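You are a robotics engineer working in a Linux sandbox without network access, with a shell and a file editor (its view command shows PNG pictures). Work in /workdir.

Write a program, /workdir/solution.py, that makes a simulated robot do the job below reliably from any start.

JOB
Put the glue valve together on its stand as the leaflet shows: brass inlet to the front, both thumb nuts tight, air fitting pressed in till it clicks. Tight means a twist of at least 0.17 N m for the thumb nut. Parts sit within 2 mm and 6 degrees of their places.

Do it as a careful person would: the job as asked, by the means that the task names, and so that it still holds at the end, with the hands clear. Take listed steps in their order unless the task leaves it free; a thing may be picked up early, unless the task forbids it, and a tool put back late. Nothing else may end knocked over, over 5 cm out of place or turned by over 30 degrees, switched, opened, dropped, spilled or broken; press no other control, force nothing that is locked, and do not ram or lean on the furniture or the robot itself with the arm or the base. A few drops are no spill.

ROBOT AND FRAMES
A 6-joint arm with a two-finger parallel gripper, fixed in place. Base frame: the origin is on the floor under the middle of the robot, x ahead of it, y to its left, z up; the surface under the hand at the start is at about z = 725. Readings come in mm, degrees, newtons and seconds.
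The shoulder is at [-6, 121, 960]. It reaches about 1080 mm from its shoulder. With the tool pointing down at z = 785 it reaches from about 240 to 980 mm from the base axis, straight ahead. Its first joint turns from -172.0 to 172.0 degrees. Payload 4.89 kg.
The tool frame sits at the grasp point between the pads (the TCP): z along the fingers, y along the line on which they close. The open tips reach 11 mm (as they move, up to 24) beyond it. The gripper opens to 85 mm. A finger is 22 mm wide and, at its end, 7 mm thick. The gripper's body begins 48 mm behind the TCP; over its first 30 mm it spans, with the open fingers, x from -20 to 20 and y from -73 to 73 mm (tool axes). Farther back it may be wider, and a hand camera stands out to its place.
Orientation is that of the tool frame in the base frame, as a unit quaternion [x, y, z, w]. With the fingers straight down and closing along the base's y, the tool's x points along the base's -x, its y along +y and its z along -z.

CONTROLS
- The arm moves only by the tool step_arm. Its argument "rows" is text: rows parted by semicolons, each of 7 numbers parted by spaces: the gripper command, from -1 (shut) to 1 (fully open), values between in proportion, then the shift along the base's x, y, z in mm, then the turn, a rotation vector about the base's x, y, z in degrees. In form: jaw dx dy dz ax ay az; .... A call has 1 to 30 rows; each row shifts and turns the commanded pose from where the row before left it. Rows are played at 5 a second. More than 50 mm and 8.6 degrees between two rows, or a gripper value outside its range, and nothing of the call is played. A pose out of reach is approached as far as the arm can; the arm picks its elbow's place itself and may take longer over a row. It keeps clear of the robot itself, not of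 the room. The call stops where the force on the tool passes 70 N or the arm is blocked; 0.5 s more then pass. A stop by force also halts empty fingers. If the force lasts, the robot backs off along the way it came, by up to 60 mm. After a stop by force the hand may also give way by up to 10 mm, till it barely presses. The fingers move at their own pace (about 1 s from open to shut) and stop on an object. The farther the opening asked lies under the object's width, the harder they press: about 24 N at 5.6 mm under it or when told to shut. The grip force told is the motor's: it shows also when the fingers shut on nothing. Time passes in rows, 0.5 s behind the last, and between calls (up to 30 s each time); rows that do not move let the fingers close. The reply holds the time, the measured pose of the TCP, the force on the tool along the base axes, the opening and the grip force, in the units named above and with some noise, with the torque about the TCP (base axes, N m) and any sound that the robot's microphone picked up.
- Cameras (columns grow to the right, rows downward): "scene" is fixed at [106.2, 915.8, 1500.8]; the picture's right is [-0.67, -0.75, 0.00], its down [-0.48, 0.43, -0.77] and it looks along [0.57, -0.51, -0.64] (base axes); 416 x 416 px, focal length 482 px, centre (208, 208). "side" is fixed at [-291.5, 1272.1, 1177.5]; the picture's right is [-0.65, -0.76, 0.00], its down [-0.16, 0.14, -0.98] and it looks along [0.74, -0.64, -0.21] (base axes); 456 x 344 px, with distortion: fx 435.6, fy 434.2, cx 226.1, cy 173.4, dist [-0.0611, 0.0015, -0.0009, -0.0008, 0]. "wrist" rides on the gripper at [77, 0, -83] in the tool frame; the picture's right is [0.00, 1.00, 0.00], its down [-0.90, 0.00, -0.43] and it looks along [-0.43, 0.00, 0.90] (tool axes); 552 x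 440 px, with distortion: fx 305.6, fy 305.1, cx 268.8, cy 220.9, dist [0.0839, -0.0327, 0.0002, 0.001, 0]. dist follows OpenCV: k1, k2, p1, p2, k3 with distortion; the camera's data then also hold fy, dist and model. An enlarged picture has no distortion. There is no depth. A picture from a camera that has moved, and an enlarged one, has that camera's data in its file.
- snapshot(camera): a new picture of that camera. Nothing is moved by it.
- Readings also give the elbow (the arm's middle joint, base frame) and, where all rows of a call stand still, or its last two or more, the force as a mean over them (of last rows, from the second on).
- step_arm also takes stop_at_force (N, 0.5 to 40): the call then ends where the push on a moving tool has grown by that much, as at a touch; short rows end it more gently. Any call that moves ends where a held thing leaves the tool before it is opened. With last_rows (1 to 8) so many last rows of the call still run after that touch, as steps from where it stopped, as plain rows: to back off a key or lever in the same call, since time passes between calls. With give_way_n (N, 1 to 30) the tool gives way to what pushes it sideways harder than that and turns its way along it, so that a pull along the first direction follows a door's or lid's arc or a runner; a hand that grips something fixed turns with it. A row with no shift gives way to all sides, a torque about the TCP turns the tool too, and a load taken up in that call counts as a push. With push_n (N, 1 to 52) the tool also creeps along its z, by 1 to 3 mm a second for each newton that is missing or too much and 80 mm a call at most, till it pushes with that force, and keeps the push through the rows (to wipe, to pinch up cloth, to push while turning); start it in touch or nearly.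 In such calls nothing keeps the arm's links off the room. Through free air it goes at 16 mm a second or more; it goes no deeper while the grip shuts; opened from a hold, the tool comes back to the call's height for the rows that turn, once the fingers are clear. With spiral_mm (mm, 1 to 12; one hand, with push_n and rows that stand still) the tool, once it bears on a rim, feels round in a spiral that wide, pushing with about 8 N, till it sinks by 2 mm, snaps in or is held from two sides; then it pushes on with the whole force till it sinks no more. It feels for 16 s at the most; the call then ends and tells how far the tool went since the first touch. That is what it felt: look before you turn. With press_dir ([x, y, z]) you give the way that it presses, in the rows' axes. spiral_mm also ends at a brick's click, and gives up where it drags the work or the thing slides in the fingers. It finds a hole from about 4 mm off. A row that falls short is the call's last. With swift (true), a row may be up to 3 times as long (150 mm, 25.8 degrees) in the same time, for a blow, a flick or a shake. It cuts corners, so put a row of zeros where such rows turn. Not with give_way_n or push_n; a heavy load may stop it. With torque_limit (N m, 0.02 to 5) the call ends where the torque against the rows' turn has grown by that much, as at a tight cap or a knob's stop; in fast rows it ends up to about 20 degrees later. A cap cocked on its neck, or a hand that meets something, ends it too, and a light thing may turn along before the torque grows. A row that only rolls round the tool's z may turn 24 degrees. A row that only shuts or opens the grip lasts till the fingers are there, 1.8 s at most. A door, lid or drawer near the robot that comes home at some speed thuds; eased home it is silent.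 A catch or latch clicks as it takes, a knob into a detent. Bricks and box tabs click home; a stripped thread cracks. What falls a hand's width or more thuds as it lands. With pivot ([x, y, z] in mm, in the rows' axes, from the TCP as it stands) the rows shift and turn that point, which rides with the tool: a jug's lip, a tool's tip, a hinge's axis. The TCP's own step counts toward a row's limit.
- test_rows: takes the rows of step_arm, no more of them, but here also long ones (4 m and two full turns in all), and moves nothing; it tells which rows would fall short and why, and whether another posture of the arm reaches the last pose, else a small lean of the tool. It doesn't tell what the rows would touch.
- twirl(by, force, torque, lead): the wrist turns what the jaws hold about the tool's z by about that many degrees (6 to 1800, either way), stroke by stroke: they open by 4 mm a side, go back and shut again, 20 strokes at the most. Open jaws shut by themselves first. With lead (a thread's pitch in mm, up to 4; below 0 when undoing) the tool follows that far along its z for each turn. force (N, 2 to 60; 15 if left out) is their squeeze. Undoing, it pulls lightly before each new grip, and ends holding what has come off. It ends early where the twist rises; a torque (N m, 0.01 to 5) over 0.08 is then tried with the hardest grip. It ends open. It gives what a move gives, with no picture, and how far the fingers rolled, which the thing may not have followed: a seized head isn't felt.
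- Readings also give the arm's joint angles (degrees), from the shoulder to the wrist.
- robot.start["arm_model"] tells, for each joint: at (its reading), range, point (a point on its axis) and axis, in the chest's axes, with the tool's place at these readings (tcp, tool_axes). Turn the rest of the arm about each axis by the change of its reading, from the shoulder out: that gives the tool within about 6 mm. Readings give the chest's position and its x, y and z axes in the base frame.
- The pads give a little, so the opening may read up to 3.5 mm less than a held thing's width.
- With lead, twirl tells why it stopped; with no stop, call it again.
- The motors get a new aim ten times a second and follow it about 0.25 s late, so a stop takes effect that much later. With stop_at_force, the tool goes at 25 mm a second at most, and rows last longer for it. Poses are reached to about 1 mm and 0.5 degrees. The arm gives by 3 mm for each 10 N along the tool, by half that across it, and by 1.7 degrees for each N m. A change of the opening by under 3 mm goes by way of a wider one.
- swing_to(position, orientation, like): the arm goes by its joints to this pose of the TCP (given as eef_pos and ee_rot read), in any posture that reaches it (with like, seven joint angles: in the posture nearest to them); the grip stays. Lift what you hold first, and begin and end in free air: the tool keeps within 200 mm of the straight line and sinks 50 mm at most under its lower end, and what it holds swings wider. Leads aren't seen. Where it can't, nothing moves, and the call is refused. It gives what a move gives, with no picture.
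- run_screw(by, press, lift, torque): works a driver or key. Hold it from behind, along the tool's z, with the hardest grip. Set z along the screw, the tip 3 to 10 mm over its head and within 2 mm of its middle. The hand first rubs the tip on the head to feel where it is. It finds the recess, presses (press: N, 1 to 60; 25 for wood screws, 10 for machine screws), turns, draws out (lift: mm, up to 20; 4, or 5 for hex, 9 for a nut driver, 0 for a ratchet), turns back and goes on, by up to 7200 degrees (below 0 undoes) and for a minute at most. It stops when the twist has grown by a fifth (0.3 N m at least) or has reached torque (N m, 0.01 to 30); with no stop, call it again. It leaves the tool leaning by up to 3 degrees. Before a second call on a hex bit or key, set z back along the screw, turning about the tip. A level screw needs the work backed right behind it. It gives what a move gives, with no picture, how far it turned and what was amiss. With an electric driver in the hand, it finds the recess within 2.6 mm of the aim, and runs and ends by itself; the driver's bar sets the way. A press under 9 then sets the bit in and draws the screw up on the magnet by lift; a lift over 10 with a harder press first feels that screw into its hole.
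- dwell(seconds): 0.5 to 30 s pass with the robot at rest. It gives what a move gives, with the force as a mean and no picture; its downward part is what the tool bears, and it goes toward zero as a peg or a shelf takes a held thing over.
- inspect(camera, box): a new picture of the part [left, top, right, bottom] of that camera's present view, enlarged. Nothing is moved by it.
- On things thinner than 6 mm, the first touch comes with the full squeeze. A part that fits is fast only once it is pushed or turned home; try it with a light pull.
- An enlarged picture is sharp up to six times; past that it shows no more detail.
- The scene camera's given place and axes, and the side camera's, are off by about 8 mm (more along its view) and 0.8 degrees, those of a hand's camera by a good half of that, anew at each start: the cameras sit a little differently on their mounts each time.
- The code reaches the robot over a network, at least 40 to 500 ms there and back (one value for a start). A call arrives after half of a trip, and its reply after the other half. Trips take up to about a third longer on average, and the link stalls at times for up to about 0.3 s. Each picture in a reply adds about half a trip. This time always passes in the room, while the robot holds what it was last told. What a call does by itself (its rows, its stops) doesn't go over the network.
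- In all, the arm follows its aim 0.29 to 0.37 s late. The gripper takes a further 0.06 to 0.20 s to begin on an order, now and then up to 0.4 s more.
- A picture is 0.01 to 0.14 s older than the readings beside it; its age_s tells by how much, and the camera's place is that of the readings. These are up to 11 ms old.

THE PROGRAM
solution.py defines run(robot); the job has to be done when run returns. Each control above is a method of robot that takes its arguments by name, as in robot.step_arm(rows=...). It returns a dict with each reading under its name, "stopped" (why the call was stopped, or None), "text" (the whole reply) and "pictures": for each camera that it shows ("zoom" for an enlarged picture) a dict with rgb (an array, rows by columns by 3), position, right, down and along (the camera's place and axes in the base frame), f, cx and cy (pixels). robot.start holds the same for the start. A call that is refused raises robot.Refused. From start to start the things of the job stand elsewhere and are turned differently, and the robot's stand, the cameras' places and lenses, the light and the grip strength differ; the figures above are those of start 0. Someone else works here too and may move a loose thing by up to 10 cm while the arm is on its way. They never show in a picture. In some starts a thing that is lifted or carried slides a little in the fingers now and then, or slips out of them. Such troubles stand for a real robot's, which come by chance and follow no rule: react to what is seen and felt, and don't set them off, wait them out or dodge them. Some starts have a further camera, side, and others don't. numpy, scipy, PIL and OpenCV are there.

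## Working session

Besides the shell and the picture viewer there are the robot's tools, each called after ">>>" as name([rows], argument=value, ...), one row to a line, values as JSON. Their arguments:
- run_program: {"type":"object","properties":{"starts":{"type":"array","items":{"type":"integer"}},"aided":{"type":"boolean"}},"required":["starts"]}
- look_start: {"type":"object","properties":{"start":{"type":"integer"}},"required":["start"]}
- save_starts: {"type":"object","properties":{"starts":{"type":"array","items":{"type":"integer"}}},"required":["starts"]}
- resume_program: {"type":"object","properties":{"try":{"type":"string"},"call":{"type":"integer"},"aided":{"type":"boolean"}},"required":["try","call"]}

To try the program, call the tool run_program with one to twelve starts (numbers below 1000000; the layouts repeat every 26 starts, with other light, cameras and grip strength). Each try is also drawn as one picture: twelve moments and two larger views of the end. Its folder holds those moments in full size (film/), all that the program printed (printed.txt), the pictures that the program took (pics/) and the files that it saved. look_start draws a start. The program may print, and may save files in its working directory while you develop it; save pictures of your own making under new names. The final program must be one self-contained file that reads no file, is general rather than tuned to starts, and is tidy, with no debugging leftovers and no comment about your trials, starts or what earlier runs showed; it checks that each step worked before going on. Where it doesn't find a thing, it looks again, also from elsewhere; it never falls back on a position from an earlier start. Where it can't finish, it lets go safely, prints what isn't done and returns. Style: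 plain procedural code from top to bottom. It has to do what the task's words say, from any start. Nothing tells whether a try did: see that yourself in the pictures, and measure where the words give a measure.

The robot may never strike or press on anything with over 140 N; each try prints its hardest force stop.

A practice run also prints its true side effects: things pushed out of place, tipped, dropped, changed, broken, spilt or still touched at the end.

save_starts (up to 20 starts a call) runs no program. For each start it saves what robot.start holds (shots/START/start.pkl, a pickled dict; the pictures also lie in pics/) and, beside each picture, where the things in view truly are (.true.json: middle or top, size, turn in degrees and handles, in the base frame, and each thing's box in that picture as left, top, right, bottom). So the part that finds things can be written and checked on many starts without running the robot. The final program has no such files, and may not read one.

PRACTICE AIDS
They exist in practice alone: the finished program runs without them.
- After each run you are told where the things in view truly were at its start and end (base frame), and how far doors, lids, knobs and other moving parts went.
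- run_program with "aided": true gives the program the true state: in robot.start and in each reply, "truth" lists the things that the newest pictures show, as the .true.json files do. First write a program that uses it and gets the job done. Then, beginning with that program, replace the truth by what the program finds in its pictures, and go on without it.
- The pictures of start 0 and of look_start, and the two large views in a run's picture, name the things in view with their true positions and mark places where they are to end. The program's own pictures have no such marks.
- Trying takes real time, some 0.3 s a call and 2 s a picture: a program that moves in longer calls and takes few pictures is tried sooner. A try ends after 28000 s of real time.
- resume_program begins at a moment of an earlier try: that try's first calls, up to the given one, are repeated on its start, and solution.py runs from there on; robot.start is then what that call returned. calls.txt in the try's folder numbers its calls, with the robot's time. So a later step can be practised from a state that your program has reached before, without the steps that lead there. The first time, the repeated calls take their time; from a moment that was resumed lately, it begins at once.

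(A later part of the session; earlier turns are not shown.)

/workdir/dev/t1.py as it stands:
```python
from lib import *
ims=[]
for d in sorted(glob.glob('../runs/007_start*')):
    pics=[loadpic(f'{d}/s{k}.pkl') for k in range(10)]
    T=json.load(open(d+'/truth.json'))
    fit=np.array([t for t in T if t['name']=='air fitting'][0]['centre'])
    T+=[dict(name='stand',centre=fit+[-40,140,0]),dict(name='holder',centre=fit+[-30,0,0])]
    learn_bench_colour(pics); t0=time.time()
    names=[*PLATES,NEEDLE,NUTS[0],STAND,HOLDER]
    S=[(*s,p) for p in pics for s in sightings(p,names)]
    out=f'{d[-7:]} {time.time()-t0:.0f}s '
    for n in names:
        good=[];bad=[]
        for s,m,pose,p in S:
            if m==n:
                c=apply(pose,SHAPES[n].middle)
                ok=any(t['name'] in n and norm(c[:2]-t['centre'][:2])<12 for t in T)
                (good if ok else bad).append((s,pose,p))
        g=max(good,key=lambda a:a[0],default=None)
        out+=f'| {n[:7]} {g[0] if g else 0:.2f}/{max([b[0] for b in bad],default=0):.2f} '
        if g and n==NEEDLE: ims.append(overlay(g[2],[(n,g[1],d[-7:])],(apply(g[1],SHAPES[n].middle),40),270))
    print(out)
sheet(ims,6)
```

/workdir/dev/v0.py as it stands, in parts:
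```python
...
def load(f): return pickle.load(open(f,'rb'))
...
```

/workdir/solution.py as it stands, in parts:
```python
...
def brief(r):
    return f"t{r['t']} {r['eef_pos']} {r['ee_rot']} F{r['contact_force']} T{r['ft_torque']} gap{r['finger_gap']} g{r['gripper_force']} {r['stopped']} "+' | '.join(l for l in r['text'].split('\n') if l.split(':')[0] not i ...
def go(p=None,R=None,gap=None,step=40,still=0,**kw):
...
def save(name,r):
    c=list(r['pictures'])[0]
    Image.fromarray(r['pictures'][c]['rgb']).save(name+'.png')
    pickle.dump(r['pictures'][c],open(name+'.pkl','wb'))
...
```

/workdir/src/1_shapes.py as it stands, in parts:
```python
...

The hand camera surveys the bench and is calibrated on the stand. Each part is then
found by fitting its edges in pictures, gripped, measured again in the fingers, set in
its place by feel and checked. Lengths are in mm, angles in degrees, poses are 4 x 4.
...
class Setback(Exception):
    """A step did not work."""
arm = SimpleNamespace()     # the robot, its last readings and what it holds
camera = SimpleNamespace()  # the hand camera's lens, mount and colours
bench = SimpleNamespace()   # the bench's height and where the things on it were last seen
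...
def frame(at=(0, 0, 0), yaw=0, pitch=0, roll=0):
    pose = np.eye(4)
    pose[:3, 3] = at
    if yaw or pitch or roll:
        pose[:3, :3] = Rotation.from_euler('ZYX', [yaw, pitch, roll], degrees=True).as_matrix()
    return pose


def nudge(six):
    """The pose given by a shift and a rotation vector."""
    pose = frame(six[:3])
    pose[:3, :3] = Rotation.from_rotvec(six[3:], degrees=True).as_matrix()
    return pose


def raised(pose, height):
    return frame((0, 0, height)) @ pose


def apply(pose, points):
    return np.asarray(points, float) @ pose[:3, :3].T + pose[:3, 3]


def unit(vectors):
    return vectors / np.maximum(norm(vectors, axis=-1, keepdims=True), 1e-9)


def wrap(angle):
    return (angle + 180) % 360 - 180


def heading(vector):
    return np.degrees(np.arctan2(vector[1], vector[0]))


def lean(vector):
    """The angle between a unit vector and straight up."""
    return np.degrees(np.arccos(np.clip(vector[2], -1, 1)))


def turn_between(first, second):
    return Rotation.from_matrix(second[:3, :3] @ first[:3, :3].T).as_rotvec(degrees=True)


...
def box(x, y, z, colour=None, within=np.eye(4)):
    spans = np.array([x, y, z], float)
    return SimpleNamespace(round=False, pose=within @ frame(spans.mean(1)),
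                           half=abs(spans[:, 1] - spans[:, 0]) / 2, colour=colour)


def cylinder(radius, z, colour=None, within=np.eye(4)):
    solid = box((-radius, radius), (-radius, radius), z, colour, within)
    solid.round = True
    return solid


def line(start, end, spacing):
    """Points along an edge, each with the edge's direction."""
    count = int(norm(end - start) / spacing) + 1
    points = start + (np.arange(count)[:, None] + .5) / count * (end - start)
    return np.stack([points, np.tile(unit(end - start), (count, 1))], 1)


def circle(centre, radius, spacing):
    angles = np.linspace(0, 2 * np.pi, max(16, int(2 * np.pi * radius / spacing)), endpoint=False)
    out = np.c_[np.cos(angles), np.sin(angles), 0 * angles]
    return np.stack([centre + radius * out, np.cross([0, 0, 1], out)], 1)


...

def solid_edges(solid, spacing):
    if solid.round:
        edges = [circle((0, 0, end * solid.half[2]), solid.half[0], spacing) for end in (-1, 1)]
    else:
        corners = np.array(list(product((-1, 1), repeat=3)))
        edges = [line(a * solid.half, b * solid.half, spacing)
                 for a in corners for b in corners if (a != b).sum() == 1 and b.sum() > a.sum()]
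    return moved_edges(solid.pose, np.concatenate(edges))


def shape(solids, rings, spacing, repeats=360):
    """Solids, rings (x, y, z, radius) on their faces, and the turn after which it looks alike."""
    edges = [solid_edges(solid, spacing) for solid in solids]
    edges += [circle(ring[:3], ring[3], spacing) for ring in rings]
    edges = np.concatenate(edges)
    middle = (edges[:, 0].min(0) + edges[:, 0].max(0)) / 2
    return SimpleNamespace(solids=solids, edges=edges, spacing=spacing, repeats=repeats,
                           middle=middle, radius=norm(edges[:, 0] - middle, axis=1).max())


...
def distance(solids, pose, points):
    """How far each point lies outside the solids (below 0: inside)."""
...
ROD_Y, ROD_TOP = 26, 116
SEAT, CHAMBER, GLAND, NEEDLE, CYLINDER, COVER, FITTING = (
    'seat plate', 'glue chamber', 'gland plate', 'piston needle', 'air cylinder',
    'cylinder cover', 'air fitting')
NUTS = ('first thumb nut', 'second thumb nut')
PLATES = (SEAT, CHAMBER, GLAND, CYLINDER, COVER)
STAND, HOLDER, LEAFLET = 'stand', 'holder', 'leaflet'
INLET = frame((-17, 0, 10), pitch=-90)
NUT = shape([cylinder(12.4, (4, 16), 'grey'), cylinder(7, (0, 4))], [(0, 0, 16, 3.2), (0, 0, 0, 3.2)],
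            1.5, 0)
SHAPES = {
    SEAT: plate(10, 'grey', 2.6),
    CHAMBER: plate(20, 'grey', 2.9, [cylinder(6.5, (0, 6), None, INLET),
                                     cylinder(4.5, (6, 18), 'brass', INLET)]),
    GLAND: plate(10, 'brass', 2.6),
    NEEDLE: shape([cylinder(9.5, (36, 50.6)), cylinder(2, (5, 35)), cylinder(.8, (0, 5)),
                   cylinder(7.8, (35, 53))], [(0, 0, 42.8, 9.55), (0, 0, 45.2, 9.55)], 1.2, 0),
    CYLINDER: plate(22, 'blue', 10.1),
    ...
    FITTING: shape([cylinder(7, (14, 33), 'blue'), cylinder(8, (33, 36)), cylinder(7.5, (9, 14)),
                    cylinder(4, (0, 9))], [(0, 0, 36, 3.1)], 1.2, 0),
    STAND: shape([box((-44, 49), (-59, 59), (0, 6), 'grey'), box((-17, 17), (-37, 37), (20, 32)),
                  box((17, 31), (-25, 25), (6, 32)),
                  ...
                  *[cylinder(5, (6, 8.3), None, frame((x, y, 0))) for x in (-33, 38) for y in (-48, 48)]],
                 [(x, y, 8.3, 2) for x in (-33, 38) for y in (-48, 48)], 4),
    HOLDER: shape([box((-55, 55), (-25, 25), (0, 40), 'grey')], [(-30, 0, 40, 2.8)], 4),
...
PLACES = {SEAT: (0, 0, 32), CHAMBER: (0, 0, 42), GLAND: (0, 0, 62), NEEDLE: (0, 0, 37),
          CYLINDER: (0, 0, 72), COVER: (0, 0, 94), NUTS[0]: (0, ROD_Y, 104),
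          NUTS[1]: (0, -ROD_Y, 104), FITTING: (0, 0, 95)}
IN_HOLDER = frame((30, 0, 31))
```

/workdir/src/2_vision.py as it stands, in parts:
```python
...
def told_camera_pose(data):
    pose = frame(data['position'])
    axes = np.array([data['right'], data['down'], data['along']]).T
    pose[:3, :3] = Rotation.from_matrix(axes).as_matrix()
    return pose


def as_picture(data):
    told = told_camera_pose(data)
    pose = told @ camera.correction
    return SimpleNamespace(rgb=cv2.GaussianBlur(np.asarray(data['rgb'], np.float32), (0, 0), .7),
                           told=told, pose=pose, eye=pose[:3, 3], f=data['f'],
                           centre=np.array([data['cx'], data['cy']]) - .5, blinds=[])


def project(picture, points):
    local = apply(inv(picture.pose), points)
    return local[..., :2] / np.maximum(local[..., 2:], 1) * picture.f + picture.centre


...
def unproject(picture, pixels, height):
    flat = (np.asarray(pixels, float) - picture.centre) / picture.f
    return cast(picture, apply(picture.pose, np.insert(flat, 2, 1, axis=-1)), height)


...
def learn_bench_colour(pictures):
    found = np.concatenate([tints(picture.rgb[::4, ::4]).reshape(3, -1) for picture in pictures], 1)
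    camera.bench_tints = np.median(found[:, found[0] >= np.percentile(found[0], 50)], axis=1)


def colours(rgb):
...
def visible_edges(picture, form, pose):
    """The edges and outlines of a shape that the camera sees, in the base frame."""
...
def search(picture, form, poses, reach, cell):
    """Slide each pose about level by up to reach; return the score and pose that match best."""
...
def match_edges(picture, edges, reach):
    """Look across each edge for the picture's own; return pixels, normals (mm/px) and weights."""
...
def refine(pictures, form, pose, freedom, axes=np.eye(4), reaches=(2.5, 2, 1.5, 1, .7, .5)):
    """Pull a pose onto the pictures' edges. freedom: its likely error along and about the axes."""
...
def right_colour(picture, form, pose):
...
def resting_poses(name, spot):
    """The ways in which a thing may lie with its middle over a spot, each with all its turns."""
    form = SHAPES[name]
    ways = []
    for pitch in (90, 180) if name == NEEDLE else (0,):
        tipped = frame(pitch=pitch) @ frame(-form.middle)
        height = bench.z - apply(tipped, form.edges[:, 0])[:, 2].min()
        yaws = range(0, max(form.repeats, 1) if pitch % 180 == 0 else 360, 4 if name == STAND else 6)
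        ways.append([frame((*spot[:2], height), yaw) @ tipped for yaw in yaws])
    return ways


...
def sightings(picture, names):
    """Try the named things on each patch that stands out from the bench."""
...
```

View /workdir/pics/a.png

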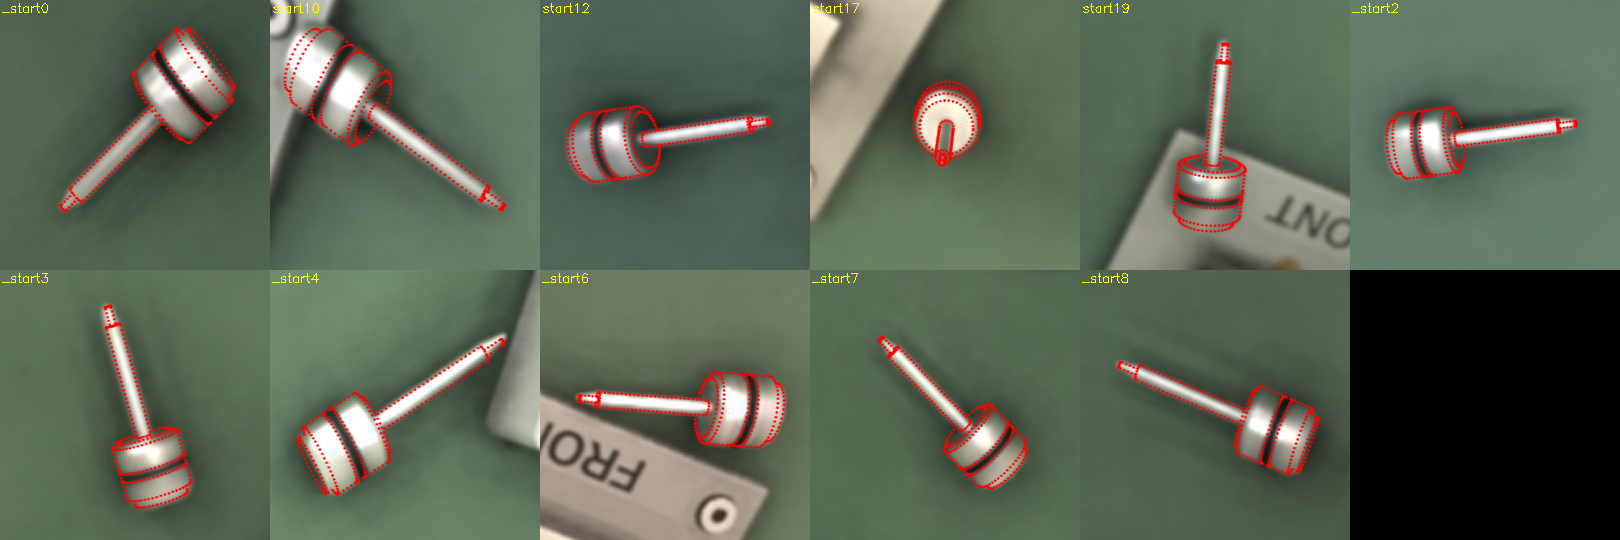

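```bash
cd /workdir/src; python3 - <<'E'
import re
s=open('1_shapes.py').read()
s=s.replace('''def solid_edges(solid, spacing):
    if solid.round:
        edges = [circle((0, 0, end * solid.half[2]), solid.half[0], spacing) for end in (-1, 1)]
''','''def solid_edges(solid, spacing):
    """A box's edges, or a cage round a cylinder."""
    if solid.round:
        edges = [circle((0, 0, end * solid.half[2]), solid.half[0], spacing) for end in (-1, 1)]
        edges += [line(a, b, spacing) for a, b in zip(edges[0][::2, 0], edges[1][::2, 0])]
''')
s=s.replace('''    edges = [solid_edges(solid, spacing) for solid in solids]
    edges += [circle(ring[:3], ring[3], spacing) for ring in rings]
    edges = np.concatenate(edges)
    middle = (edges[:, 0].min(0) + edges[:, 0].max(0)) / 2
    return SimpleNamespace(solids=solids, edges=edges, spacing=spacing, repeats=repeats,
                           middle=middle, radius=norm(edges[:, 0] - middle, axis=1).max())
''','''    edges = [solid_edges(solid, spacing) for solid in solids if not solid.round]
    edges += [circle(ring[:3], ring[3], spacing) for ring in rings]
    hull = cage(solids, 4)
    middle = (hull.min(0) + hull.max(0)) / 2
    return SimpleNamespace(solids=solids, edges=np.concatenate(edges), spacing=spacing, hull=hull,
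                           repeats=repeats, middle=middle, radius=norm(hull - middle, axis=1).max())
''')
s=s.replace('''def shape(solids''','''def cage(solids, spacing):
    return np.concatenate([solid_edges(solid, spacing)[:, 0] for solid in solids])


def shape(solids''')
s=s.replace('''NUT = shape([cylinder(12.4, (4, 16), 'grey'), cylinder(7, (0, 4))], [(0, 0, 16, 3.2), (0, 0, 0, 3.2)],
            1.5, 0)''','''NUT = shape([cylinder(12.4, (4, 16), 'grey'), cylinder(7, (0, 4))],
            [(0, 0, 16, 3.2), (0, 0, 16, 12.4), (0, 0, 4, 12.4), (0, 0, 0, 7), (0, 0, 0, 3.2)], 1.5, 0)''')
s=s.replace('''    NEEDLE: shape([cylinder(9.5, (36, 50.6)), cylinder(2, (5, 35)), cylinder(.8, (0, 5)),
                   cylinder(7.8, (35, 53))], [(0, 0, 42.8, 9.55), (0, 0, 45.2, 9.55)], 1.2, 0),''','''    NEEDLE: shape([cylinder(9.5, (36, 51)), cylinder(2, (5, 36)), cylinder(.8, (0, 1))],
                  [(0, 0, 35, 8.3), (0, 0, 42.8, 9.55), (0, 0, 45.2, 9.55), (0, 0, 53, 7.8)], 1.2, 0),''')
s=s.replace('''[(0, 0, 36, 3.1)], 1.2, 0),''','''
                   [(0, 0, 36, 3.1), (0, 0, 36, 8), (0, 0, 14, 7.05), (0, 0, 9, 7.5)], 1.2, 0),''').replace("cylinder(4, (0, 9))], \n","cylinder(4, (0, 9))],\n")
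s=s.replace("[(x, y, 8.3, 2) for x in (-33, 38) for y in (-48, 48)], 4)","[(x, y, 8.3, radius) for x in (-33, 38) for y in (-48, 48) for radius in (2, 5)], 4)")
open('1_shapes.py','w').write(s)
s=open('2_vision.py').read()
s=s.replace('''        height = bench.z - apply(tipped, form.edges[:, 0])[:, 2].min()
        yaws = range(0, max(form.repeats, 1) if pitch % 180 == 0 else 360, 4 if name == STAND else 6)
        ways.append([frame((*spot[:2], height), yaw) @ tipped for yaw in yaws])
    return ways
''','''        height = bench.z - apply(tipped, form.hull)[:, 2].min()
        yaws = range(0, max(form.repeats, 1) if pitch % 180 == 0 else 360, 5)
        poses = [frame((*spot[:2], height), yaw) @ tipped for yaw in yaws]
        ways += [poses[:36], poses[36:]] if name == CHAMBER else [poses]
    return ways
''')
open('2_vision.py','w').write(s)
E
cat > 3_arm.py <<'E'


# ---------------------------------------------------------------- the arm's reach and bulk

OPEN, SHUT = 85, 0
HAND_BODY = [box((-20, 20), (-38, 38), (-96, -49)), cylinder(41, (-200, -93)),
             box((-56, -28), (-20, 20), (-122, -77)), box((28, 101), (-17, 17), (-128, -75))]
HAND_BODY_HULL = cage(HAND_BODY, 9)


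def measure_arm(start):
    """Take the link lengths from the robot's own model."""
    model = start['arm_model']
    points, axes = np.array(model['point']), np.array(model['axis'])
    arm.shoulder = points[0] + start['chest position']
    arm.upper, arm.fore = (norm(np.cross(points[b] - points[a], axes[1])) for a, b in ((1, 3), (3, 4)))
    arm.offset = (points[5] - points[0]) @ axes[1]
    arm.wrist = abs((points[6] - points[5]) @ axes[5])
    arm.hand = abs((model['tcp'] - points[5]) @ axes[6])


def posture(pose):
    """How the arm would stand at a tool pose, and by how much it could reach farther."""
    ahead = pose[:3, 2]
    wrist = pose[:3, 3] - arm.hand * ahead
    out = wrist - arm.shoulder
    swing = np.arctan2(out[1], out[0]) - np.arcsin(min(arm.offset / norm(out[:2]), 1))
    side = np.array([-np.sin(swing), np.cos(swing), 0])
    link = unit(np.cross(ahead, side))
    knee = wrist - arm.wrist * link
    forearm_end = knee - arm.offset * side
    roll = np.degrees(np.arctan2(link @ pose[:3, 1], -link @ pose[:3, 0]))
    stretch = norm(forearm_end - arm.shoulder)
    possible = abs(roll) < 167 and abs(ahead @ side) < .85 and stretch > 240 and norm(out[:2]) > 250
    links = np.r_[np.linspace(wrist + 45 * ahead, wrist - 20 * ahead, 3),
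                  np.linspace(wrist, knee - 20 * link, 5), np.linspace(knee, forearm_end - 20 * side, 6)]
    return SimpleNamespace(spare=arm.upper + arm.fore - 2 - stretch if possible else -1,
                           roll=roll, yaw=np.degrees(swing) - roll, links=links)


def fingertip(gap):
    """How far the fingertips reach beyond the TCP at an opening."""
    return np.sqrt(57.15 ** 2 - (gap / 2 - 4.9) ** 2) - 32.6


def fingers(gap):
    """The fingers' solids and points on them, in the tool frame."""
    gap = round(gap)
    if gap not in arm.fingers:
        tip, face = fingertip(gap), gap / 2
        parts = [((-11, 11), (face, face + 7), (tip - 38, tip)),
                 ((-8, 8), (face, face + 13.5), (tip - 42, tip - 5)),
                 ((-18, 18), (face - 2, face + 32), (tip - 58, tip - 37)),
                 ((-20, 20), (5, 63 + gap / 8), (-95, tip - 56))]
        solids = [box(*part, within=frame(yaw=yaw)) for part in parts for yaw in (0, 180)]
        arm.fingers[gap] = solids, np.r_[cage(solids[:4], 4), cage(solids[4:], 8)]
    return arm.fingers[gap]


def middle_of(name):
    return apply(bench.at[name], SHAPES[name].middle)


def clearance(pose, gap, ignore=(), load=False):
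    """The room between the hand (and its load) and the things; below 0 if the pose can't be had."""
    stance = posture(pose)
    solids, points = fingers(gap)
    solids, points = solids + HAND_BODY, apply(pose, np.r_[points, HAND_BODY_HULL])
    if stance.spare < 0 or points[:, 2].min() < bench.z - 1.5 or stance.links[:, 2].min() < bench.z + 65:
        return -1
    if load:
        points = np.r_[points, apply(pose @ arm.grip, SHAPES[arm.held].hull)]
    room, near = 30, [np.zeros((1, 3))]
    for name, place in bench.at.items():
        form = SHAPES[name]
        if name in (LEAFLET, STAND):
            room = min(room, distance(form.solids, place, stance.links).min() - 55)
        close = norm(points - middle_of(name), axis=1) < form.radius + 40
        if name not in ignore and close.any():
            spare = 8 if name == LEAFLET else 0
            room = min(room, distance(form.solids, place, points[close]).min() - spare)
            near.append(apply(place, form.hull))
    near = np.concatenate(near)
    if load:
        room = min(room, distance(SHAPES[arm.held].solids, pose @ arm.grip, near).min())
    return min(room, distance(solids, pose, near).min())


# ---------------------------------------------------------------- moving

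def take_readings(reply):
    arm.reply = reply
    arm.pose = frame(reply['eef_pos'])
    arm.pose[:3, :3] = Rotation.from_quat(reply['ee_rot']).as_matrix()
    arm.gap = reply['finger_gap']
    return reply


def way(start, goal, step):
    """Poses on the straight way to a goal, with the wrist rolling through its allowed range."""
    ends = []
    for pose in (start, goal):
        down = pose[:3, 2]
        tilt = unit(np.cross((0, 0, -1), down)) * lean(-down)
        yaw = heading(-Rotation.from_rotvec(-tilt, degrees=True).apply(pose[:3, 0]))
        usual = posture(pose).yaw
        ends.append(np.r_[pose[:3, 3], tilt, usual + wrap(yaw - usual)])
    change = ends[1] - ends[0]
    count = int(max(norm(change[:3]) / step, (norm(change[3:6]) + abs(change[6])) / 7.5)) + 1
    return [nudge(stop[:6]) @ frame(yaw=stop[6], pitch=180) for stop in np.linspace(*ends, count + 1)]


def row(shift=(0, 0, 0), turn=(0, 0, 0)):
    return ' '.join(f'{value:.4f}' for value in (2 * arm.asked_gap / OPEN - 1, *shift, *turn))


def play(rows, **options):
    """Play rows; return why they were stopped, if they were."""
    for first in range(0, len(rows), 30):
        reply = take_readings(arm.robot.step_arm(rows=';'.join(rows[first:first + 30]), **options))
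        if reply['stopped']:
            return reply['stopped']
    return None


def move(goal, step=40, rest=0, **options):
    poses = way(arm.pose, goal, step)
    rows = [row(b[:3, 3] - a[:3, 3], turn_between(a, b)) for a, b in zip(poses, poses[1:])]
    stopped = play(rows + [row()] * rest, **options)
    if arm.held:
        check_hold(stopped)
    return stopped


def check_hold(stopped):
    if stopped:
        play([row()] * 2)
    if arm.gap < max(arm.held_gap - 4, .4):
        name, arm.held = arm.held, None
        bench.expected[name] = arm.pose[:3, 3]
        raise Setback(f'the {name} left the fingers')


def glide(goal, step=40):
    """Move through free air."""
    stopped = move(goal, step, rest=1)
    if stopped:
        raise Setback(f'the arm was stopped: {stopped}')
    if norm(goal[:3, 3] - arm.pose[:3, 3]) > 8:
        raise Setback('the arm fell short')


def settle(goal, within=.45):
    """Correct the pose until the readings agree with the goal."""
    for _ in range(10):
        miss = goal[:3, 3] - arm.pose[:3, 3]
        if norm(miss * (1, 1, .4)) < within and norm(turn_between(arm.pose, goal)) < within:
            return
        glide(goal, 10)
        within += .02


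def feel(goal, force, step=2):
    """Go toward a pose until something is felt; return how far above it the tool stayed."""
    move(goal, step, stop_at_force=force)
    return arm.pose[2, 3] - goal[2, 3]


def set_gap(gap):
    if gap != arm.asked_gap:
        arm.asked_gap = gap
        play([row()] * 2)


def routes(start, goal):
    """Lists of corners to a goal, from the straightest to the highest and most roundabout."""
    yield [goal]
    for pull, height in product((0, 70, 180), (90, 130, 170, 220, 280, 340)):
        corners = []
        for pose in (start, goal):
            inward = unit((arm.shoulder - pose[:3, 3]) * (1, 1, 0))
            corners.append(raised(frame(pull * inward) @ pose, max(bench.z + height - pose[2, 3], 0)))
        yield [*corners, goal]
        if pull:
            first, last = (raised(pose, corner[2, 3] - pose[2, 3])
                           for pose, corner in zip((start, goal), corners))
            yield [first, corners[1], goal]
            yield [corners[0], last, goal]
            yield [first, *corners, last, goal]


def travel(goal):
    """Go to a pose by a way that keeps clear of everything on the bench."""
    def room(pose):
        return clearance(pose, arm.gap, load=bool(arm.held))

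    def is_free(pose):
        slack = min(spare + norm(pose[:3, 3] - end[:3, 3]) / 6 for end, spare in ends)
        return room(pose) >= min(slack - 1, 14)

    ends = [(pose, room(pose)) for pose in (arm.pose, goal)]
    for corners in routes(arm.pose, goal):
        legs = [(a, b) for a, b in zip([arm.pose, *corners], corners) if not np.allclose(a, b)]
        if all(map(is_free, corners)) and all(is_free(pose) for leg in legs for pose in way(*leg, 18)[1:]):
            for _, corner in legs:
                glide(corner, 30 if arm.held else 45)
            return
    raise Setback('no free way was found')


# ---------------------------------------------------------------- looking

def photograph(point=None, radius=0):
    """An enlarged picture round a point, or of all that lies above the fingers."""
    lens = camera.lens
    size = np.array(lens['rgb'].shape[1::-1])
    if point is None:
        low, high = size * (.17, 0), size * (.8, .6)
    else:
        local = apply(inv(arm.pose @ camera.mount @ camera.correction), point)
        centre = local[:2] / local[2] * lens['f'] + (lens['cx'], lens['cy'])
        half = np.clip(radius / local[2] * lens['f'], 37, size[1] / 2) * size / size[1]
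        centre = np.clip(centre, half, size - half)
        low, high = centre - half, centre + half
    reply = arm.robot.inspect(camera='wrist', box=[int(value) for value in (*low, *high)])
    picture = as_picture(reply['pictures']['zoom'])
    if point is not None:
        picture.blinds.append((fingers(arm.gap)[0][:6], arm.pose))
    return picture


def viewing_pose(point, range_, yaw, tilt, aside=12):
    """The tool pose that shows a point at a range, so many degrees off the fingers' direction."""
    sight = range_ * frame(pitch=-aside)[:3, 2]
    return frame(point, yaw, 180 - tilt) @ frame(-camera.mount[:3, 3] - sight)


def go_and_view(point, ignore=(), apart_from=(), range_=210):
    """Bring the camera over a point, as steeply as it can be and away from earlier views."""
    outward = heading(point - arm.shoulder)
    options = []
    for yaw, tilt, extra in product(range(-165, 166, 15), range(-36, 49, 12), (0, 70)):
        pose = viewing_pose(point, range_ + extra, outward + yaw, tilt)
        sight = unit(apply(pose, camera.mount[:3, 3]) - point)
        stance = posture(pose)
        cost = lean(sight) + extra / 7 + abs(stance.yaw - posture(arm.pose).yaw) / 15 + abs(yaw) / 30
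        for eye in apart_from:
            cost += 3 * max(0, 24 - np.degrees(np.arccos(min(sight @ unit(eye - point), 1))))
        if stance.spare > 6 and pose[2, 3] > bench.z + 70:
            options.append((cost, pose, sight))
    for _, pose, sight in sorted(options, key=lambda option: option[0]):
        ray = point + np.arange(35, range_, 8)[:, None] * sight
        in_the_way = any(distance(SHAPES[name].solids, place, ray).min() < 8
                         for name, place in bench.at.items() if name not in ignore)
        if not in_the_way and clearance(pose, arm.gap) > 15:
            travel(pose)
            return
    raise Setback('no place to look from was found')


def find_leaflet(pictures):
    """The leaflet's foot is the longest straight border of a large bright patch near the stand."""
    stand = bench.at[STAND][:2, 3]
    border = []
    for picture in pictures:
        on_bench = colours(picture.rgb)['bench']
        _, labels, stats, _ = cv2.connectedComponentsWithStats((~on_bench).astype(np.uint8))
        large = (stats[labels, 4] > 6000) & ~on_bench
        rows, columns = np.nonzero(large & (cv2.dilate(on_bench.astype(np.uint8), np.ones((3, 3))) > 0))
        border.append(unproject(picture, np.c_[columns, rows], bench.z)[:, :2] - stand)
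    border = np.unique(np.rint(np.concatenate(border) / 2), axis=0) * 2
    border = border[norm(border, axis=1) < 390]
    best = 0, None
    for yaw in range(-180, 180):
        depth, along = (border @ frame(yaw=yaw)[:2, :2]).T
        filled = np.histogram2d(depth, along, (np.arange(60, 330, 3), np.arange(-400, 401, 10)))[0] > 0
        filled = (filled[1:] | filled[:-1]).astype(np.float32)
        lengths = cv2.GaussianBlur(cv2.blur(filled, (43, 1), borderType=cv2.BORDER_CONSTANT), (3, 3), 0)
        _, share, _, (column, band) = cv2.minMaxLoc(lengths)
        if share > best[0]:
            best = share, frame((*stand, bench.z), yaw) @ frame((63 + 3 * band, 10 * column - 395, 0))
    if best[0] > .45:
        bench.at[LEAFLET] = best[1]


def note_sightings(pictures, names):
    """Enter the named things where the pictures show them best; return those that were seen."""
    found = [sighting for picture in pictures
             for sighting in sightings(picture, {NUTS[0] if name in NUTS else name for name in names})]
    taken = [name for name in bench.at if name not in names and name in PLACES]
    for score, kind, pose in sorted(found, key=lambda seen: -seen[0] - (seen[1] in (CHAMBER, STAND)) / 2):
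        spot = apply(pose, SHAPES[kind].middle)
        open_names = [name for name in (NUTS if kind in NUTS else [kind]) if name in names and name not in taken]
        crowded = any(norm((middle_of(name) - spot)[:2]) < 22 for name in taken)
        if score > .5 and open_names and not crowded:
            name = min(open_names, key=lambda name: norm(middle_of(name) - spot) if name in bench.at else 30)
            bench.at[name] = pose
            taken.append(name)
    return [name for name in names if name in taken]


def survey(names, shift=0):
    """Sweep the camera high over the bench and note the named things."""
    set_gap(OPEN)
    pictures = []
    rings = ((430, -10, (-36, 0, 36)), (560, 0, (42, 14, -14, -42)), (680, 0, (-25, 0, 25)),
             (780, 5, (36, 18, 0, -18, -36)))
    for radius, tilt, bearings in rings:
        for bearing in bearings:
            above = frame((*arm.shoulder[:2], bench.z + 395), bench.bearing + bearing + shift)
            pose = above @ frame((radius, 0, 0), pitch=180 - tilt) @ frame(-camera.mount[:3, 3])
            if clearance(pose, OPEN) > 10:
                travel(pose)
                pictures.append(photograph())
    if camera.bench_tints is None:
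        learn_bench_colour(pictures)
    bench.pictures = pictures
    return note_sightings(pictures, names)


def calibrate():
    """View the stand from many sides, and fit its pose and the camera's true mount together."""
    form, pictures, poses = SHAPES[STAND], [], []
    front = heading(bench.at[STAND][:, 0])
    views = ((330, 0, 0, 14), (200, 0, 35, 14), (230, -55, 25, 14), (200, -90, 0, 18), (250, -140, -20, 10),
             (200, 0, 0, 18), (230, 55, 25, 10), (200, 90, 0, 18), (250, 140, -20, 14))
    for range_, yaw, tilt, aside in views:
        target = apply(bench.at[STAND], (0, 0, 45))
        pose = viewing_pose(target, range_ + 20, front + yaw, tilt, aside)
        if clearance(pose, OPEN) > 15:
            travel(pose)
            picture = photograph(target, 80)
            turns = [bench.at[STAND] @ frame(yaw=yaw) for yaw in (-2, 0, 2)]
            score, pose = refine([picture], form, search(picture, form, turns, 22, 1.2)[1], (9, 9, 9, 1, 1, 3))
            if score > .45:
                pictures.append(picture)
                poses.append(pose)
    if len(pictures) < 5:
        raise Setback('the stand was not seen well enough')

    def assume(values):
        camera.correction, bench.at[STAND] = nudge(values[:6]), first @ nudge(values[6:])
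        for picture in pictures:
            picture.pose = picture.told @ camera.correction
            picture.eye = picture.pose[:3, 3]

    def misses(values):
        assume(values)
        return np.concatenate([values * (.03, .03, .03, .3, .3, .3, 0, 0, 0, 9, 9, 0)] + [
            ((project(picture, apply(bench.at[STAND], points)) - pixels) * across).sum(1) * weight
            for picture, (points, pixels, across, weight) in zip(pictures, matches)])

    first, values = frame(bench.at[STAND][:3, 3], front), np.zeros(12)
    for _ in range(2):
        matches = []
        for picture, pose in zip(pictures, poses):
            edges = visible_edges(picture, form, pose)
            matches.append((apply(inv(pose), edges[:, 0]), *match_edges(picture, edges, .8)))
        values = least_squares(misses, values, loss='soft_l1', f_scale=.15).x
        assume(values)
        poses = [bench.at[STAND]] * len(pictures)
    if np.median(abs(misses(values))) > .3:
        raise Setback('the views of the stand do not agree')
    bench.z = bench.at[STAND][2, 3]


def find_everything():
    for shift in (0, 9, -30, 30):
        if STAND in survey([STAND, HOLDER], shift):
            break
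    else:
        raise Setback('the stand was not found')
    find_leaflet(bench.pictures)
    calibrate()
    for picture in bench.pictures:
        picture.pose = picture.told @ camera.correction
        picture.eye = picture.pose[:3, 3]
    find_leaflet(bench.pictures)
    note_sightings(bench.pictures, [HOLDER, *PLATES, NEEDLE, *NUTS])
    if HOLDER in bench.at:
        bench.at[FITTING] = bench.at[HOLDER] @ IN_HOLDER


def close_up(name, point, radius):
    """A picture of a part that knows what else may hide some of it."""
    picture = photograph(point, radius)
    picture.blinds += [(SHAPES[other].solids, place) for other, place in bench.at.items()
                       if other not in (name, LEAFLET) and norm(middle_of(other) - point) < 130]
    return picture


def about_middle(name, pose, turns):
    """The pose turned about the part's middle by each of the rotation vectors."""
    pivot = frame(apply(pose, SHAPES[name].middle))
    return [pivot @ nudge(np.r_[0, 0, 0, turn]) @ inv(pivot) @ pose for turn in turns]


def measure(name):
    """Look at a part from two sides where it was last seen; tell whether it is still there."""
    form, pose, pictures = SHAPES[name], bench.at[name], []
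    for _ in range(2):
        point = apply(pose, form.middle)
        go_and_view(point, [name], [picture.eye for picture in pictures])
        picture = close_up(name, point, form.radius + 20)
        if not pictures:
            turns = about_middle(name, pose, [(0, 0, yaw) for yaw in range(-12, 13, 4)])
            pose = search(picture, form, turns, 14, .7)[1]
        pictures.append(picture)
        score, pose = refine(pictures, form, pose, (9, 9, 5, 9, 9, 9), reaches=(3, 3, 2, 2, 1.5, 1, .7, .5))
        if score < .45 or not right_colour(picture, form, pose):
            return False
    bench.at[name] = pose
    return True


def locate(name):
    """Find a part anew: where it was, else round about there, else anywhere on the bench."""
    set_gap(OPEN)
    if name in bench.at and measure(name):
        return
    raise Setback(f'the {name} was not found')
E
cat > 4_job.py <<'E'


# ---------------------------------------------------------------- gripping

def upright_frame(solid, pose):
    """A solid's frame with its axes renamed so that z points up, and its half sizes in it."""
    whole = pose @ solid.pose
    axes = whole[:3, :3].copy()
    if solid.round and abs(axes[2, 2]) < .7:
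        side = unit(np.cross((0, 0, 1), axes[:, 2]))
        whole[:3, :3] = np.c_[axes[:, 2], side, np.cross(axes[:, 2], side)]
        return whole, solid.half[[2, 0, 1]]
    order = (abs(axes[2]).argmax() + np.arange(1, 4)) % 3
    flip = np.sign(axes[2, order[2]])
    whole[:3, :3] = axes[:, order] * (1, flip, flip)
    return whole, solid.half[order]


def grasps(name, pose):
    """All ways to grip a part, the plainest first. With a direct one it can go straight in."""
    found = []
    for index, solid in enumerate(SHAPES[name].solids[:2 if name == NEEDLE else 1]):
        level, half = upright_frame(solid, pose)
        standing = solid.round and abs(pose[2, 2]) >= .7
        for yaw in range(0, 360, 15 if standing else 90):
            crosswise = yaw % 180 == 90 and not standing
            length, width = half[[1, 0]] * 2 if crosswise else half[:2] * 2
            rolling = solid.round and not standing and not crosswise
            if solid.round and crosswise and name not in NUTS:
                continue
            shifts = (0, -21, 21, -30, 30) if length > 70 else (0, -8, 8) if length > 30 else (0,)
            for roll, tilt, shift, less in product((0, -15, 15, -30, 30) if rolling else (0,),
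                                                   (0, -12, 12, -24, 24, -35, 35, -45, 45, -55, 55), shifts, (0, 2.5)):
                slant = 11 * np.sin(np.radians(tilt))
                depth = 8 if index else min(2 * half[2] - 1.5, 18 if rolling else 12 + abs(slant))
                if name == FITTING and standing:
                    depth = 7
                tips = frame((shift + slant, 0, half[2] - depth + less + abs(slant)), pitch=180 - tilt)
                base = level @ frame(yaw=yaw, roll=roll)
                tool = base @ tips @ frame((0, 0, -fingertip(width)))
                if name == NEEDLE:
                    direct = rolling and not index and yaw == 0 and tilt == -45
                else:
                    direct = pose[2, 2] > .7 and tilt == 0 and (standing or crosswise and abs(shift) < 25)
                found.append(SimpleNamespace(
                    pose=tool, above=frame(45 * base[:3, 2]) @ tool, width=width, direct=direct,
                    cost=abs(tilt) / 4 + abs(roll) / 2 + abs(shift) / 2 + 3 * less + 15 * index + 50 * (not direct)))
    return sorted(found, key=lambda grasp: grasp.cost)


def entry_height(name):
    """How far above its place a part first meets the rods or its hole."""
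    return {NEEDLE: 35, FITTING: 9}.get(name, ROD_TOP - PLACES[name][2])


def best_place(name, grip, width):
    """Of the alike poses of a part in the valve, the one that leaves the hand most room."""
    best = 0, None
    for spin in range(0, 360, SHAPES[name].repeats or 15):
        place = bench.at[STAND] @ frame(PLACES[name], spin)
        tool = place @ inv(grip)
        entry = raised(tool, entry_height(name) + 12)
        stance = posture(entry)
        if stance.spare > 3 and abs(stance.roll) < 160:
            room = min(clearance(entry, width + 6, [name]),
                       clearance(raised(tool, 14 * (name == NEEDLE)), width + 6, [name, *PLATES]))
            merit = min(room, 6) + min(stance.spare, 40) / 20 + 2 - abs(stance.roll) / 90
            if room > .5 and merit > best[0]:
                best = merit, place
    return best[1]


def best_grasp(name, pose, direct_only=False):
    best = np.inf, None
    for grasp in grasps(name, pose):
        if grasp.cost >= best[0] or direct_only and not grasp.direct:
            continue
        stance = posture(grasp.pose)
        if min(stance.spare, posture(grasp.above).spare) < 0:
            continue
        for spread in (16, 7):
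            gap = min(grasp.width + spread, OPEN)
            room = min(clearance(grasp.pose, gap, [name]), clearance(grasp.pose, grasp.width, [name]))
            cost = (grasp.cost + 3 * max(0, 9 - room) + (16 - spread) / 2 + abs(stance.roll) / 40
                    + max(0, 15 - stance.spare))
            if room < .6 or cost >= best[0]:
                continue
            if distance(fingers(gap)[0], grasp.pose, apply(pose, SHAPES[name].hull)).min() < 1.5:
                continue
            if any(clearance(stop, gap, [name]) < .6 for stop in way(grasp.pose, grasp.above, 12)[1:]):
                continue
            if grasp.direct and best_place(name, inv(grasp.pose) @ pose, grasp.width) is None:
                grasp.direct, grasp.cost, cost = False, grasp.cost + 50, cost + 50
            if cost < best[0] and (grasp.direct or not direct_only):
                grasp.gap, best = gap, (cost, grasp)
    return best[1]


def pick_up(name):
    """Find a part, grip it and lift it; tell whether it can go straight in with this grip."""
    locate(name)
    grasp = best_grasp(name, bench.at[name])
    if grasp is None:
        raise Setback(f'the {name} cannot be gripped where it lies')
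    set_gap(grasp.gap)
    travel(grasp.above)
    settle(grasp.above, .8)
    short = feel(grasp.pose, 5, 4)
    if short > 3:
        raise Setback(f'the fingers met something on their way to the {name}')
    if arm.reply['stopped']:
        move(raised(arm.pose, 1))
    set_gap(SHUT)
    if not -4.5 < arm.gap - grasp.width < 3:
        raise Setback(f'the fingers did not close on the {name}')
    arm.held, arm.held_gap, arm.width = name, arm.gap, grasp.width
    arm.grip = inv(arm.pose) @ bench.at.pop(name)
    glide(grasp.above, 8)
    return grasp.direct


def let_go(spread=7):
    """Open the fingers a little and draw them up off the part."""
    name, arm.held = arm.held, None
    bench.at[name] = arm.pose @ arm.grip
    set_gap(min(arm.width + spread, OPEN))
    glide(raised(arm.pose, 45), 10)


def lay_down():
    """Lay the held part on a free spot, turned so that it can be gripped well."""
    name, form = arm.held, SHAPES[arm.held]
    spots = np.array([apply(frame((*arm.shoulder[:2], bench.z), bench.bearing + bearing), (radius, 0, 0))
                      for bearing in range(-40, 41, 4) for radius in range(480, 830, 40)])
    rooms = np.min([distance(SHAPES[other].solids, place, spots) for other, place in bench.at.items()], 0)
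    costs = norm(spots - arm.pose[:3, 3], axis=1) + 8 * np.maximum(110 - rooms, 0)
    for spot in spots[[index for index in costs.argsort() if rooms[index] > 60]]:
        tipped = frame(pitch=90 * (name == NEEDLE))
        if name == NEEDLE:
            tipped = tipped @ frame(yaw=-heading(inv(arm.grip)[:, 2]))
        tipped = tipped @ frame(-form.middle)
        rests = [frame(spot - (0, 0, apply(tipped, form.hull)[:, 2].min()), yaw) @ tipped
                 for yaw in range(0, 360, 30)]
        for rest in sorted(rests, key=lambda rest: norm(turn_between(arm.pose @ arm.grip, rest))):
            tool = rest @ inv(arm.grip)
            if min(clearance(raised(tool, height), arm.width + 8) for height in (1, 45)) < 12:
                continue
            if posture(raised(tool, 45)).spare > 15 and best_grasp(name, rest, direct_only=True):
                travel(raised(tool, 40))
                feel(raised(tool, -6), 3)
                let_go(12)
                return
    raise Setback(f'no free spot was found for the {name}')


def measure_in_hand():
    name, form = arm.held, SHAPES[arm.held]
    pose = arm.pose @ arm.grip
    picture = close_up(name, apply(pose, form.middle), form.radius + 8)
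    turns = about_middle(name, pose, [arm.pose[:3, 1] * angle for angle in range(-12, 13, 3)])
    fits = [refine([picture], form, start, (5, 1, 5, .5, 5, .5), arm.pose)
            for start in (pose, search(picture, form, turns, 12, .5)[1])]
    score, pose = max(fits, key=lambda fit: fit[0])
    if score < .35:
        raise Setback(f'the {name} is not seen in the fingers')
    arm.grip = inv(arm.pose) @ pose


# ---------------------------------------------------------------- assembling

def bring_to_entry(name):
    """Carry the held part to just over its rods or hole; return its place in the valve."""
    place = best_place(name, arm.grip, arm.width)
    if place is None:
        raise Setback(f'the {name} cannot be put in with this grip')
    travel(raised(place, entry_height(name) + 12) @ inv(arm.grip))
    measure_in_hand()
    settle(raised(place, entry_height(name) + 3) @ inv(arm.grip))
    return place


def put_plate(name):
    seated = bring_to_entry(name) @ inv(arm.grip)
    short = feel(raised(seated, entry_height(name) - 8), 5, 1)
    if short > 2:
        raise Setback(f'the {name} did not go onto the rods')
    short = feel(raised(seated, -3), 8, 3) - 3
    if short > 1.5:
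        raise Setback(f'the {name} stuck on the rods')
    let_go()
    glide(raised(seated, entry_height(name) + 15))


def put_needle(name):
    seated = bring_to_entry(name) @ inv(arm.grip)
    short = feel(raised(seated, entry_height(name) - 8), 4, 1)
    if short > 2:
        raise Setback(f'the {name} did not go into its hole')
    feel(seated, 4, 2)
    let_go()


def run(robot):
    start = robot.start
    arm.robot, arm.held, arm.asked_gap, arm.fingers = robot, None, OPEN, {}
    take_readings(start)
    measure_arm(start)
    camera.lens, camera.correction, camera.bench_tints = start['pictures']['wrist'], np.eye(4), None
    camera.mount = inv(arm.pose) @ told_camera_pose(camera.lens)
    bench.z, bench.at, bench.expected, bench.bearing = 725, {}, {}, 22
    glide(raised(arm.pose, max(bench.z + 330 - arm.pose[2, 3], 0)))
    find_everything()
    for name in list(PLACES)[:6]:
        while not pick_up(name):
            lay_down()
        (put_needle if name == NEEDLE else put_plate)(name)
E
cat > debug.py <<'E'


# ======== development hooks
import pickle as _pk, time as _tm, traceback as _tb
from PIL import Image as _Im
_log = open('log.txt', 'w'); _ims = []; _n = [0]; _truth = {}
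def _p(*a):
    print(*a, file=_log); _log.flush()
def _fp(T):
    e = Rotation.from_matrix(T[:3, :3]).as_euler('ZXY', degrees=True)
    if abs(e[1]) > 90: e = [e[0] + 180, 180 - e[1], e[2] + 180]
    return '[%.1f %.1f %.1f | z%.1f x%.1f y%.1f]' % (*T[:3, 3], *e)
def _fmt(v):
    if isinstance(v, np.ndarray): return _fp(v) if v.shape == (4, 4) else str(v.round(1))
    if isinstance(v, (tuple, list)): return '(' + ','.join(_fmt(x) for x in v[:9]) + ')'
    if isinstance(v, SimpleNamespace):
        if hasattr(v, 'direct'): return f'grasp{_fp(v.pose)} w{v.width} gap{getattr(v,"gap",0)} direct={v.direct} cost{v.cost:.0f} spare{posture(v.pose).spare:.0f}'
        return '.'
    if isinstance(v, (float, np.floating)): return '%.2f' % v
    return str(v)
def _overlay(pic, form, pose, txt, size=330):
    im = np.clip(pic.rgb * 1.3, 0, 255).astype(np.uint8)
    mid = apply(pose, form.middle); c = project(pic, mid); h = (form.radius + 8) * pic.f / norm(pic.eye - mid); k = size / 2 / h
    M = np.array([[k, 0, size / 2 - k * c[0]], [0, k, size / 2 - k * c[1]]])
    im = cv2.warpAffine(im, M, (size, size), flags=cv2.INTER_AREA)
    for u in project(pic, visible_edges(pic, form, pose)[:, 0]):
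        v = M @ [*u, 1]; cv2.circle(im, (int(v[0] * 16), int(v[1] * 16)), 9, (255, 0, 0), -1, cv2.LINE_AA, 4)
    cv2.putText(im, txt, (2, 12), 0, .42, (255, 255, 0))
    _Im.fromarray(im).save('o%03d.jpg' % len(_ims), quality=88); _ims.append(0)
class _Spy:
    def __init__(s, r): s.r = r; s.start = r.start; s.Refused = r.Refused
    def __getattr__(s, n):
        def f(**k):
            r = getattr(s.r, n)(**k); _n[0] += 1
            for t in r.get('truth') or []: _truth[t['name']] = t
            if 'eef_pos' in r:
                o = {a: b for a, b in k.items() if a != 'rows'}
                rows = np.array([x.split() for x in k['rows'].split(';')], float) if 'rows' in k else np.zeros((1, 7))
                extra = ' | '.join(l[:330] for l in r['text'].split('\n') if l.split(':')[0] not in ('t','eef_pos','ee_rot','contact_force','ft_torque','finger_gap','gripper_force','elbow','chest position','chest axes','joint angles',"joints allow a turn about the tool's z of"))
                _p(f"      #{_n[0]} {n[:5]} {len(rows)}x d{rows[:, 1:4].sum(0).round(1)} {o or ''} -> {r['eef_pos']} F{r['contact_force']} T{r['ft_torque']} gap{r['finger_gap']} g{r['gripper_force']} {'STOP ' + str(r['stopped'])[:60] if r['stopped'] else ''} {extra}")
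            return r
        return f
def _wrap(name, enter=False):
    f = globals().get(name)
    if f is None: return
    def g(*a, **k):
        if enter: _p(f'> {name} {_fmt(a)} #{_n[0]} cpu{_tm.process_time():.0f}')
        if name in ('pick_up',): _pk.dump((_n[0], {k: v for k, v in vars(arm).items() if k != 'robot'}, vars(camera), {k: v for k, v in vars(bench).items() if k != 'pictures'}), open(f'state{_n[0]}.pkl', 'wb'))
        try: r = f(*a, **k)
        except Setback as e:
            if not hasattr(e, 'told'): e.told = 1; _p(f'!! {name}: {e} #{_n[0]}')
            raise
        if name == 'refine':
            if a[0][-1].blinds:
                nm = [n for n in SHAPES if SHAPES[n] is a[1]]; nm = nm[0] if nm else '?'
                _p(f'    refine o{len(_ims)} #{_n[0]} {nm} {len(a[0])} {_fmt(r)} moved {norm((r[1]-a[2])[:3,3]):.1f}'); _overlay(a[0][-1], a[1], r[1], f'{len(_ims)} #{_n[0]} {nm} {r[0]:.2f}')
        elif name == 'calibrate': _p('  calib', _fp(camera.correction), _fp(bench.at[STAND]))
        elif name == 'measure_in_hand': _p('  in hand', _fp(arm.grip), _fmt(r))
        elif name == 'find_everything':
            for n in bench.at: _p('  ', n, _fp(bench.at[n]), middle_of(n).round(1))
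        elif not enter and not k.get('direct_only'): _p(f'  {name} {_fmt(a[:1])} = {_fmt(r)}')
        return r
    globals()[name] = g
for _f in ('refine', 'calibrate', 'measure_in_hand', 'best_grasp', 'note_sightings', 'measure', 'find_everything', 'is_in_place', 'still_there'): _wrap(_f)
for _f in ('pick_up', 'lay_down', 'put_plate', 'put_needle', 'put_nut', 'put_fitting', 'survey', 'recover', 'tighten', 'press_fitting', 'drag_nearer', 'stand_in_holder'): _wrap(_f, True)
_run = run
def _restore(robot, path):
    n, a, c, b = _pk.load(open(path, 'rb')); vars(arm).update(a); vars(camera).update(c); vars(bench).update(b); _n[0] = n
    arm.robot = robot; take_readings(robot.start)
def run(robot):
    try: globals().get('_trial', _run)(_Spy(robot))
    except Exception: _p(_tb.format_exc()); print(_tb.format_exc()[-300:])
    _p('end cpu', _tm.process_time())
E
cd ..; cat > build.sh <<'E'
#!/bin/bash
# build.sh [debug [trial.py]]
cd /workdir; cat src/[0-9]*.py > solution.py
[ -n "$1" ] && cat src/debug.py >> solution.py
[ -n "$2" ] && cat $2 >> solution.py
python3 -c "compile(open('solution.py').read(),'s','exec')"; wc -l solution.py
E
chmod +x build.sh; ./build.sh debug; cd dev; python3 t1.py | cut -c1-200
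```

```text
1141 solution.py
_start0 11s | seat pl 0.92/0.82 | glue ch 0.78/0.00 | gland p 0.92/0.00 | air cyl 0.92/0.00 | cylinde 0.74/0.00 | piston  0.64/0.60 | first t 0.96/0.64 | stand 0.81/0.00 | holder 0.85/0.37 
start10 19s | seat pl 0.81/0.58 | glue ch 0.81/0.00 | gland p 0.84/0.00 | air cyl 0.88/0.00 | cylinde 0.64/0.28 | piston  0.53/0.53 | first t 0.91/0.60 | stand 0.58/0.05 | holder 0.64/0.47 
start12 17s | seat pl 0.95/0.93 | glue ch 0.89/0.00 | gland p 0.92/0.00 | air cyl 0.86/0.00 | cylinde 0.74/0.19 | piston  0.65/0.48 | first t 0.91/0.50 | stand 0.68/0.16 | holder 0.89/0.11 
start17 14s | seat pl 0.91/0.86 | glue ch 0.69/0.00 | gland p 0.88/0.00 | air cyl 0.85/0.00 | cylinde 0.68/0.07 | piston  0.78/0.54 | first t 0.82/0.49 | stand 0.82/0.00 | holder 0.72/0.40 
start19 12s | seat pl 0.89/0.74 | glue ch 0.78/0.00 | gland p 0.91/0.00 | air cyl 0.94/0.00 | cylinde 0.81/0.00 | piston  0.70/0.51 | first t 0.98/0.52 | stand 0.63/0.00 | holder 0.89/0.37 
_start2 9s | seat pl 0.89/0.87 | glue ch 0.84/0.00 | gland p 0.90/0.00 | air cyl 0.92/0.00 | cylinde 0.77/0.00 | piston  0.66/0.58 | first t 0.92/0.63 | stand 0.80/0.00 | holder 0.86/0.35 
start22 17s | seat pl 0.95/0.63 | glue ch 0.80/0.00 | gland p 0.95/0.13 | air cyl 0.89/0.00 | cylinde 0.84/0.28 | piston  0.54/0.49 | first t 0.86/0.52 | stand 0.76/0.12 | holder 0.58/0.48 
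_start3 8s | seat pl 0.96/0.83 | glue ch 0.81/0.00 | gland p 0.90/0.00 | air cyl 0.87/0.00 | cylinde 0.88/0.00 | piston  0.62/0.43 | first t 0.86/0.58 | stand 0.59/0.00 | holder 0.84/0.38 
_start4 14s | seat pl 0.96/0.84 | glue ch 0.86/0.00 | gland p 0.89/0.00 | air cyl 0.88/0.00 | cylinde 0.85/0.04 | piston  0.67/0.42 | first t 0.89/0.48 | stand 0.90/0.12 | holder 0.70/0.53 
_start6 11s | seat pl 0.96/0.73 | glue ch 0.89/0.00 | gland p 0.93/0.00 | air cyl 0.86/0.00 | cylinde 0.86/0.00 | piston  0.67/0.44 | first t 0.91/0.63 | stand 0.83/0.00 | holder 0.85/0.37 
_start7 9s | seat pl 0.95/0.84 | glue ch 0.78/0.00 | gland p 0.91/0.00 | air cyl 0.94/0.00 | cylinde 0.85/0.00 | piston  0.66/0.44 | first t 0.89/0.56 | stand 0.77/0.18 | holder 0.81/0.42 
_start8 12s | seat pl 0.93/0.78 | glue ch 0.75/0.00 | gland p 0.94/0.00 | air cyl 0.92/0.00 | cylinde 0.70/0.17 | piston  0.64/0.47 | first t 0.90/0.56 | stand 0.78/0.00 | holder 0.89/0.46 
```

>>> run_program(starts=[5], aided=true)

```text
start 5: the program ran to its end; ended at 109 s after 57 calls; force stops 0; side effects: none; picture: runs/008_start5/film.png
truly, at the start (base frame, mm): seat plate middle [766.0, 567.0, 730.0], turned -140.0 degrees; glue chamber middle [464.0, 695.0, 735.0], turned -141.0 degrees; gland plate middle [631.0, 530.0, 730.0], turned -59.0 degrees; air cylinder middle [742.0, 179.0, 736.0], turned -20.0 degrees; cylinder cover middle [580.0, 397.0, 730.0], turned -1.0 degrees; piston needle middle [502.0, 167.0, 734.0], turned -157.0 degrees; thumb nut middle [587.0, 757.0, 733.0], turned -84.0 degrees; thumb nut middle [729.0, 664.0, 733.0], turned 44.0 degrees; air fitting middle [760.0, 300.0, 774.0], turned 0.0 degrees
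truly, at the end (base frame, mm): seat plate middle [841.0, 560.0, 730.0], turned -133.0 degrees; glue chamber middle [464.0, 695.0, 735.0], turned -141.0 degrees; gland plate middle [631.0, 530.0, 730.0], turned -59.0 degrees; air cylinder middle [742.0, 179.0, 736.0], turned -20.0 degrees; cylinder cover middle [580.0, 397.0, 730.0], turned -1.0 degrees; piston needle middle [502.0, 167.0, 734.0], turned -157.0 degrees; thumb nut middle [587.0, 757.0, 733.0], turned -84.0 degrees; thumb nut middle [729.0, 664.0, 733.0], turned 44.0 degrees; air fitting middle [760.0, 300.0, 774.0], turned 0.0 degrees; leaflet middle [989.0, 440.0, 858.0], turned -90.0 degrees
t pick_up(name):
              ~~~~~~~^^^^^^
  File "solution.py", line 1117, in g
    try: r = f(*a, **k)
             ~^^^^^^^^^
  File "solution.py", line 967, in pick_up
    raise Setback(f'the fingers did not close on the {name}')
<run_path>.Setback: the fingers did not close on the seat plate
```

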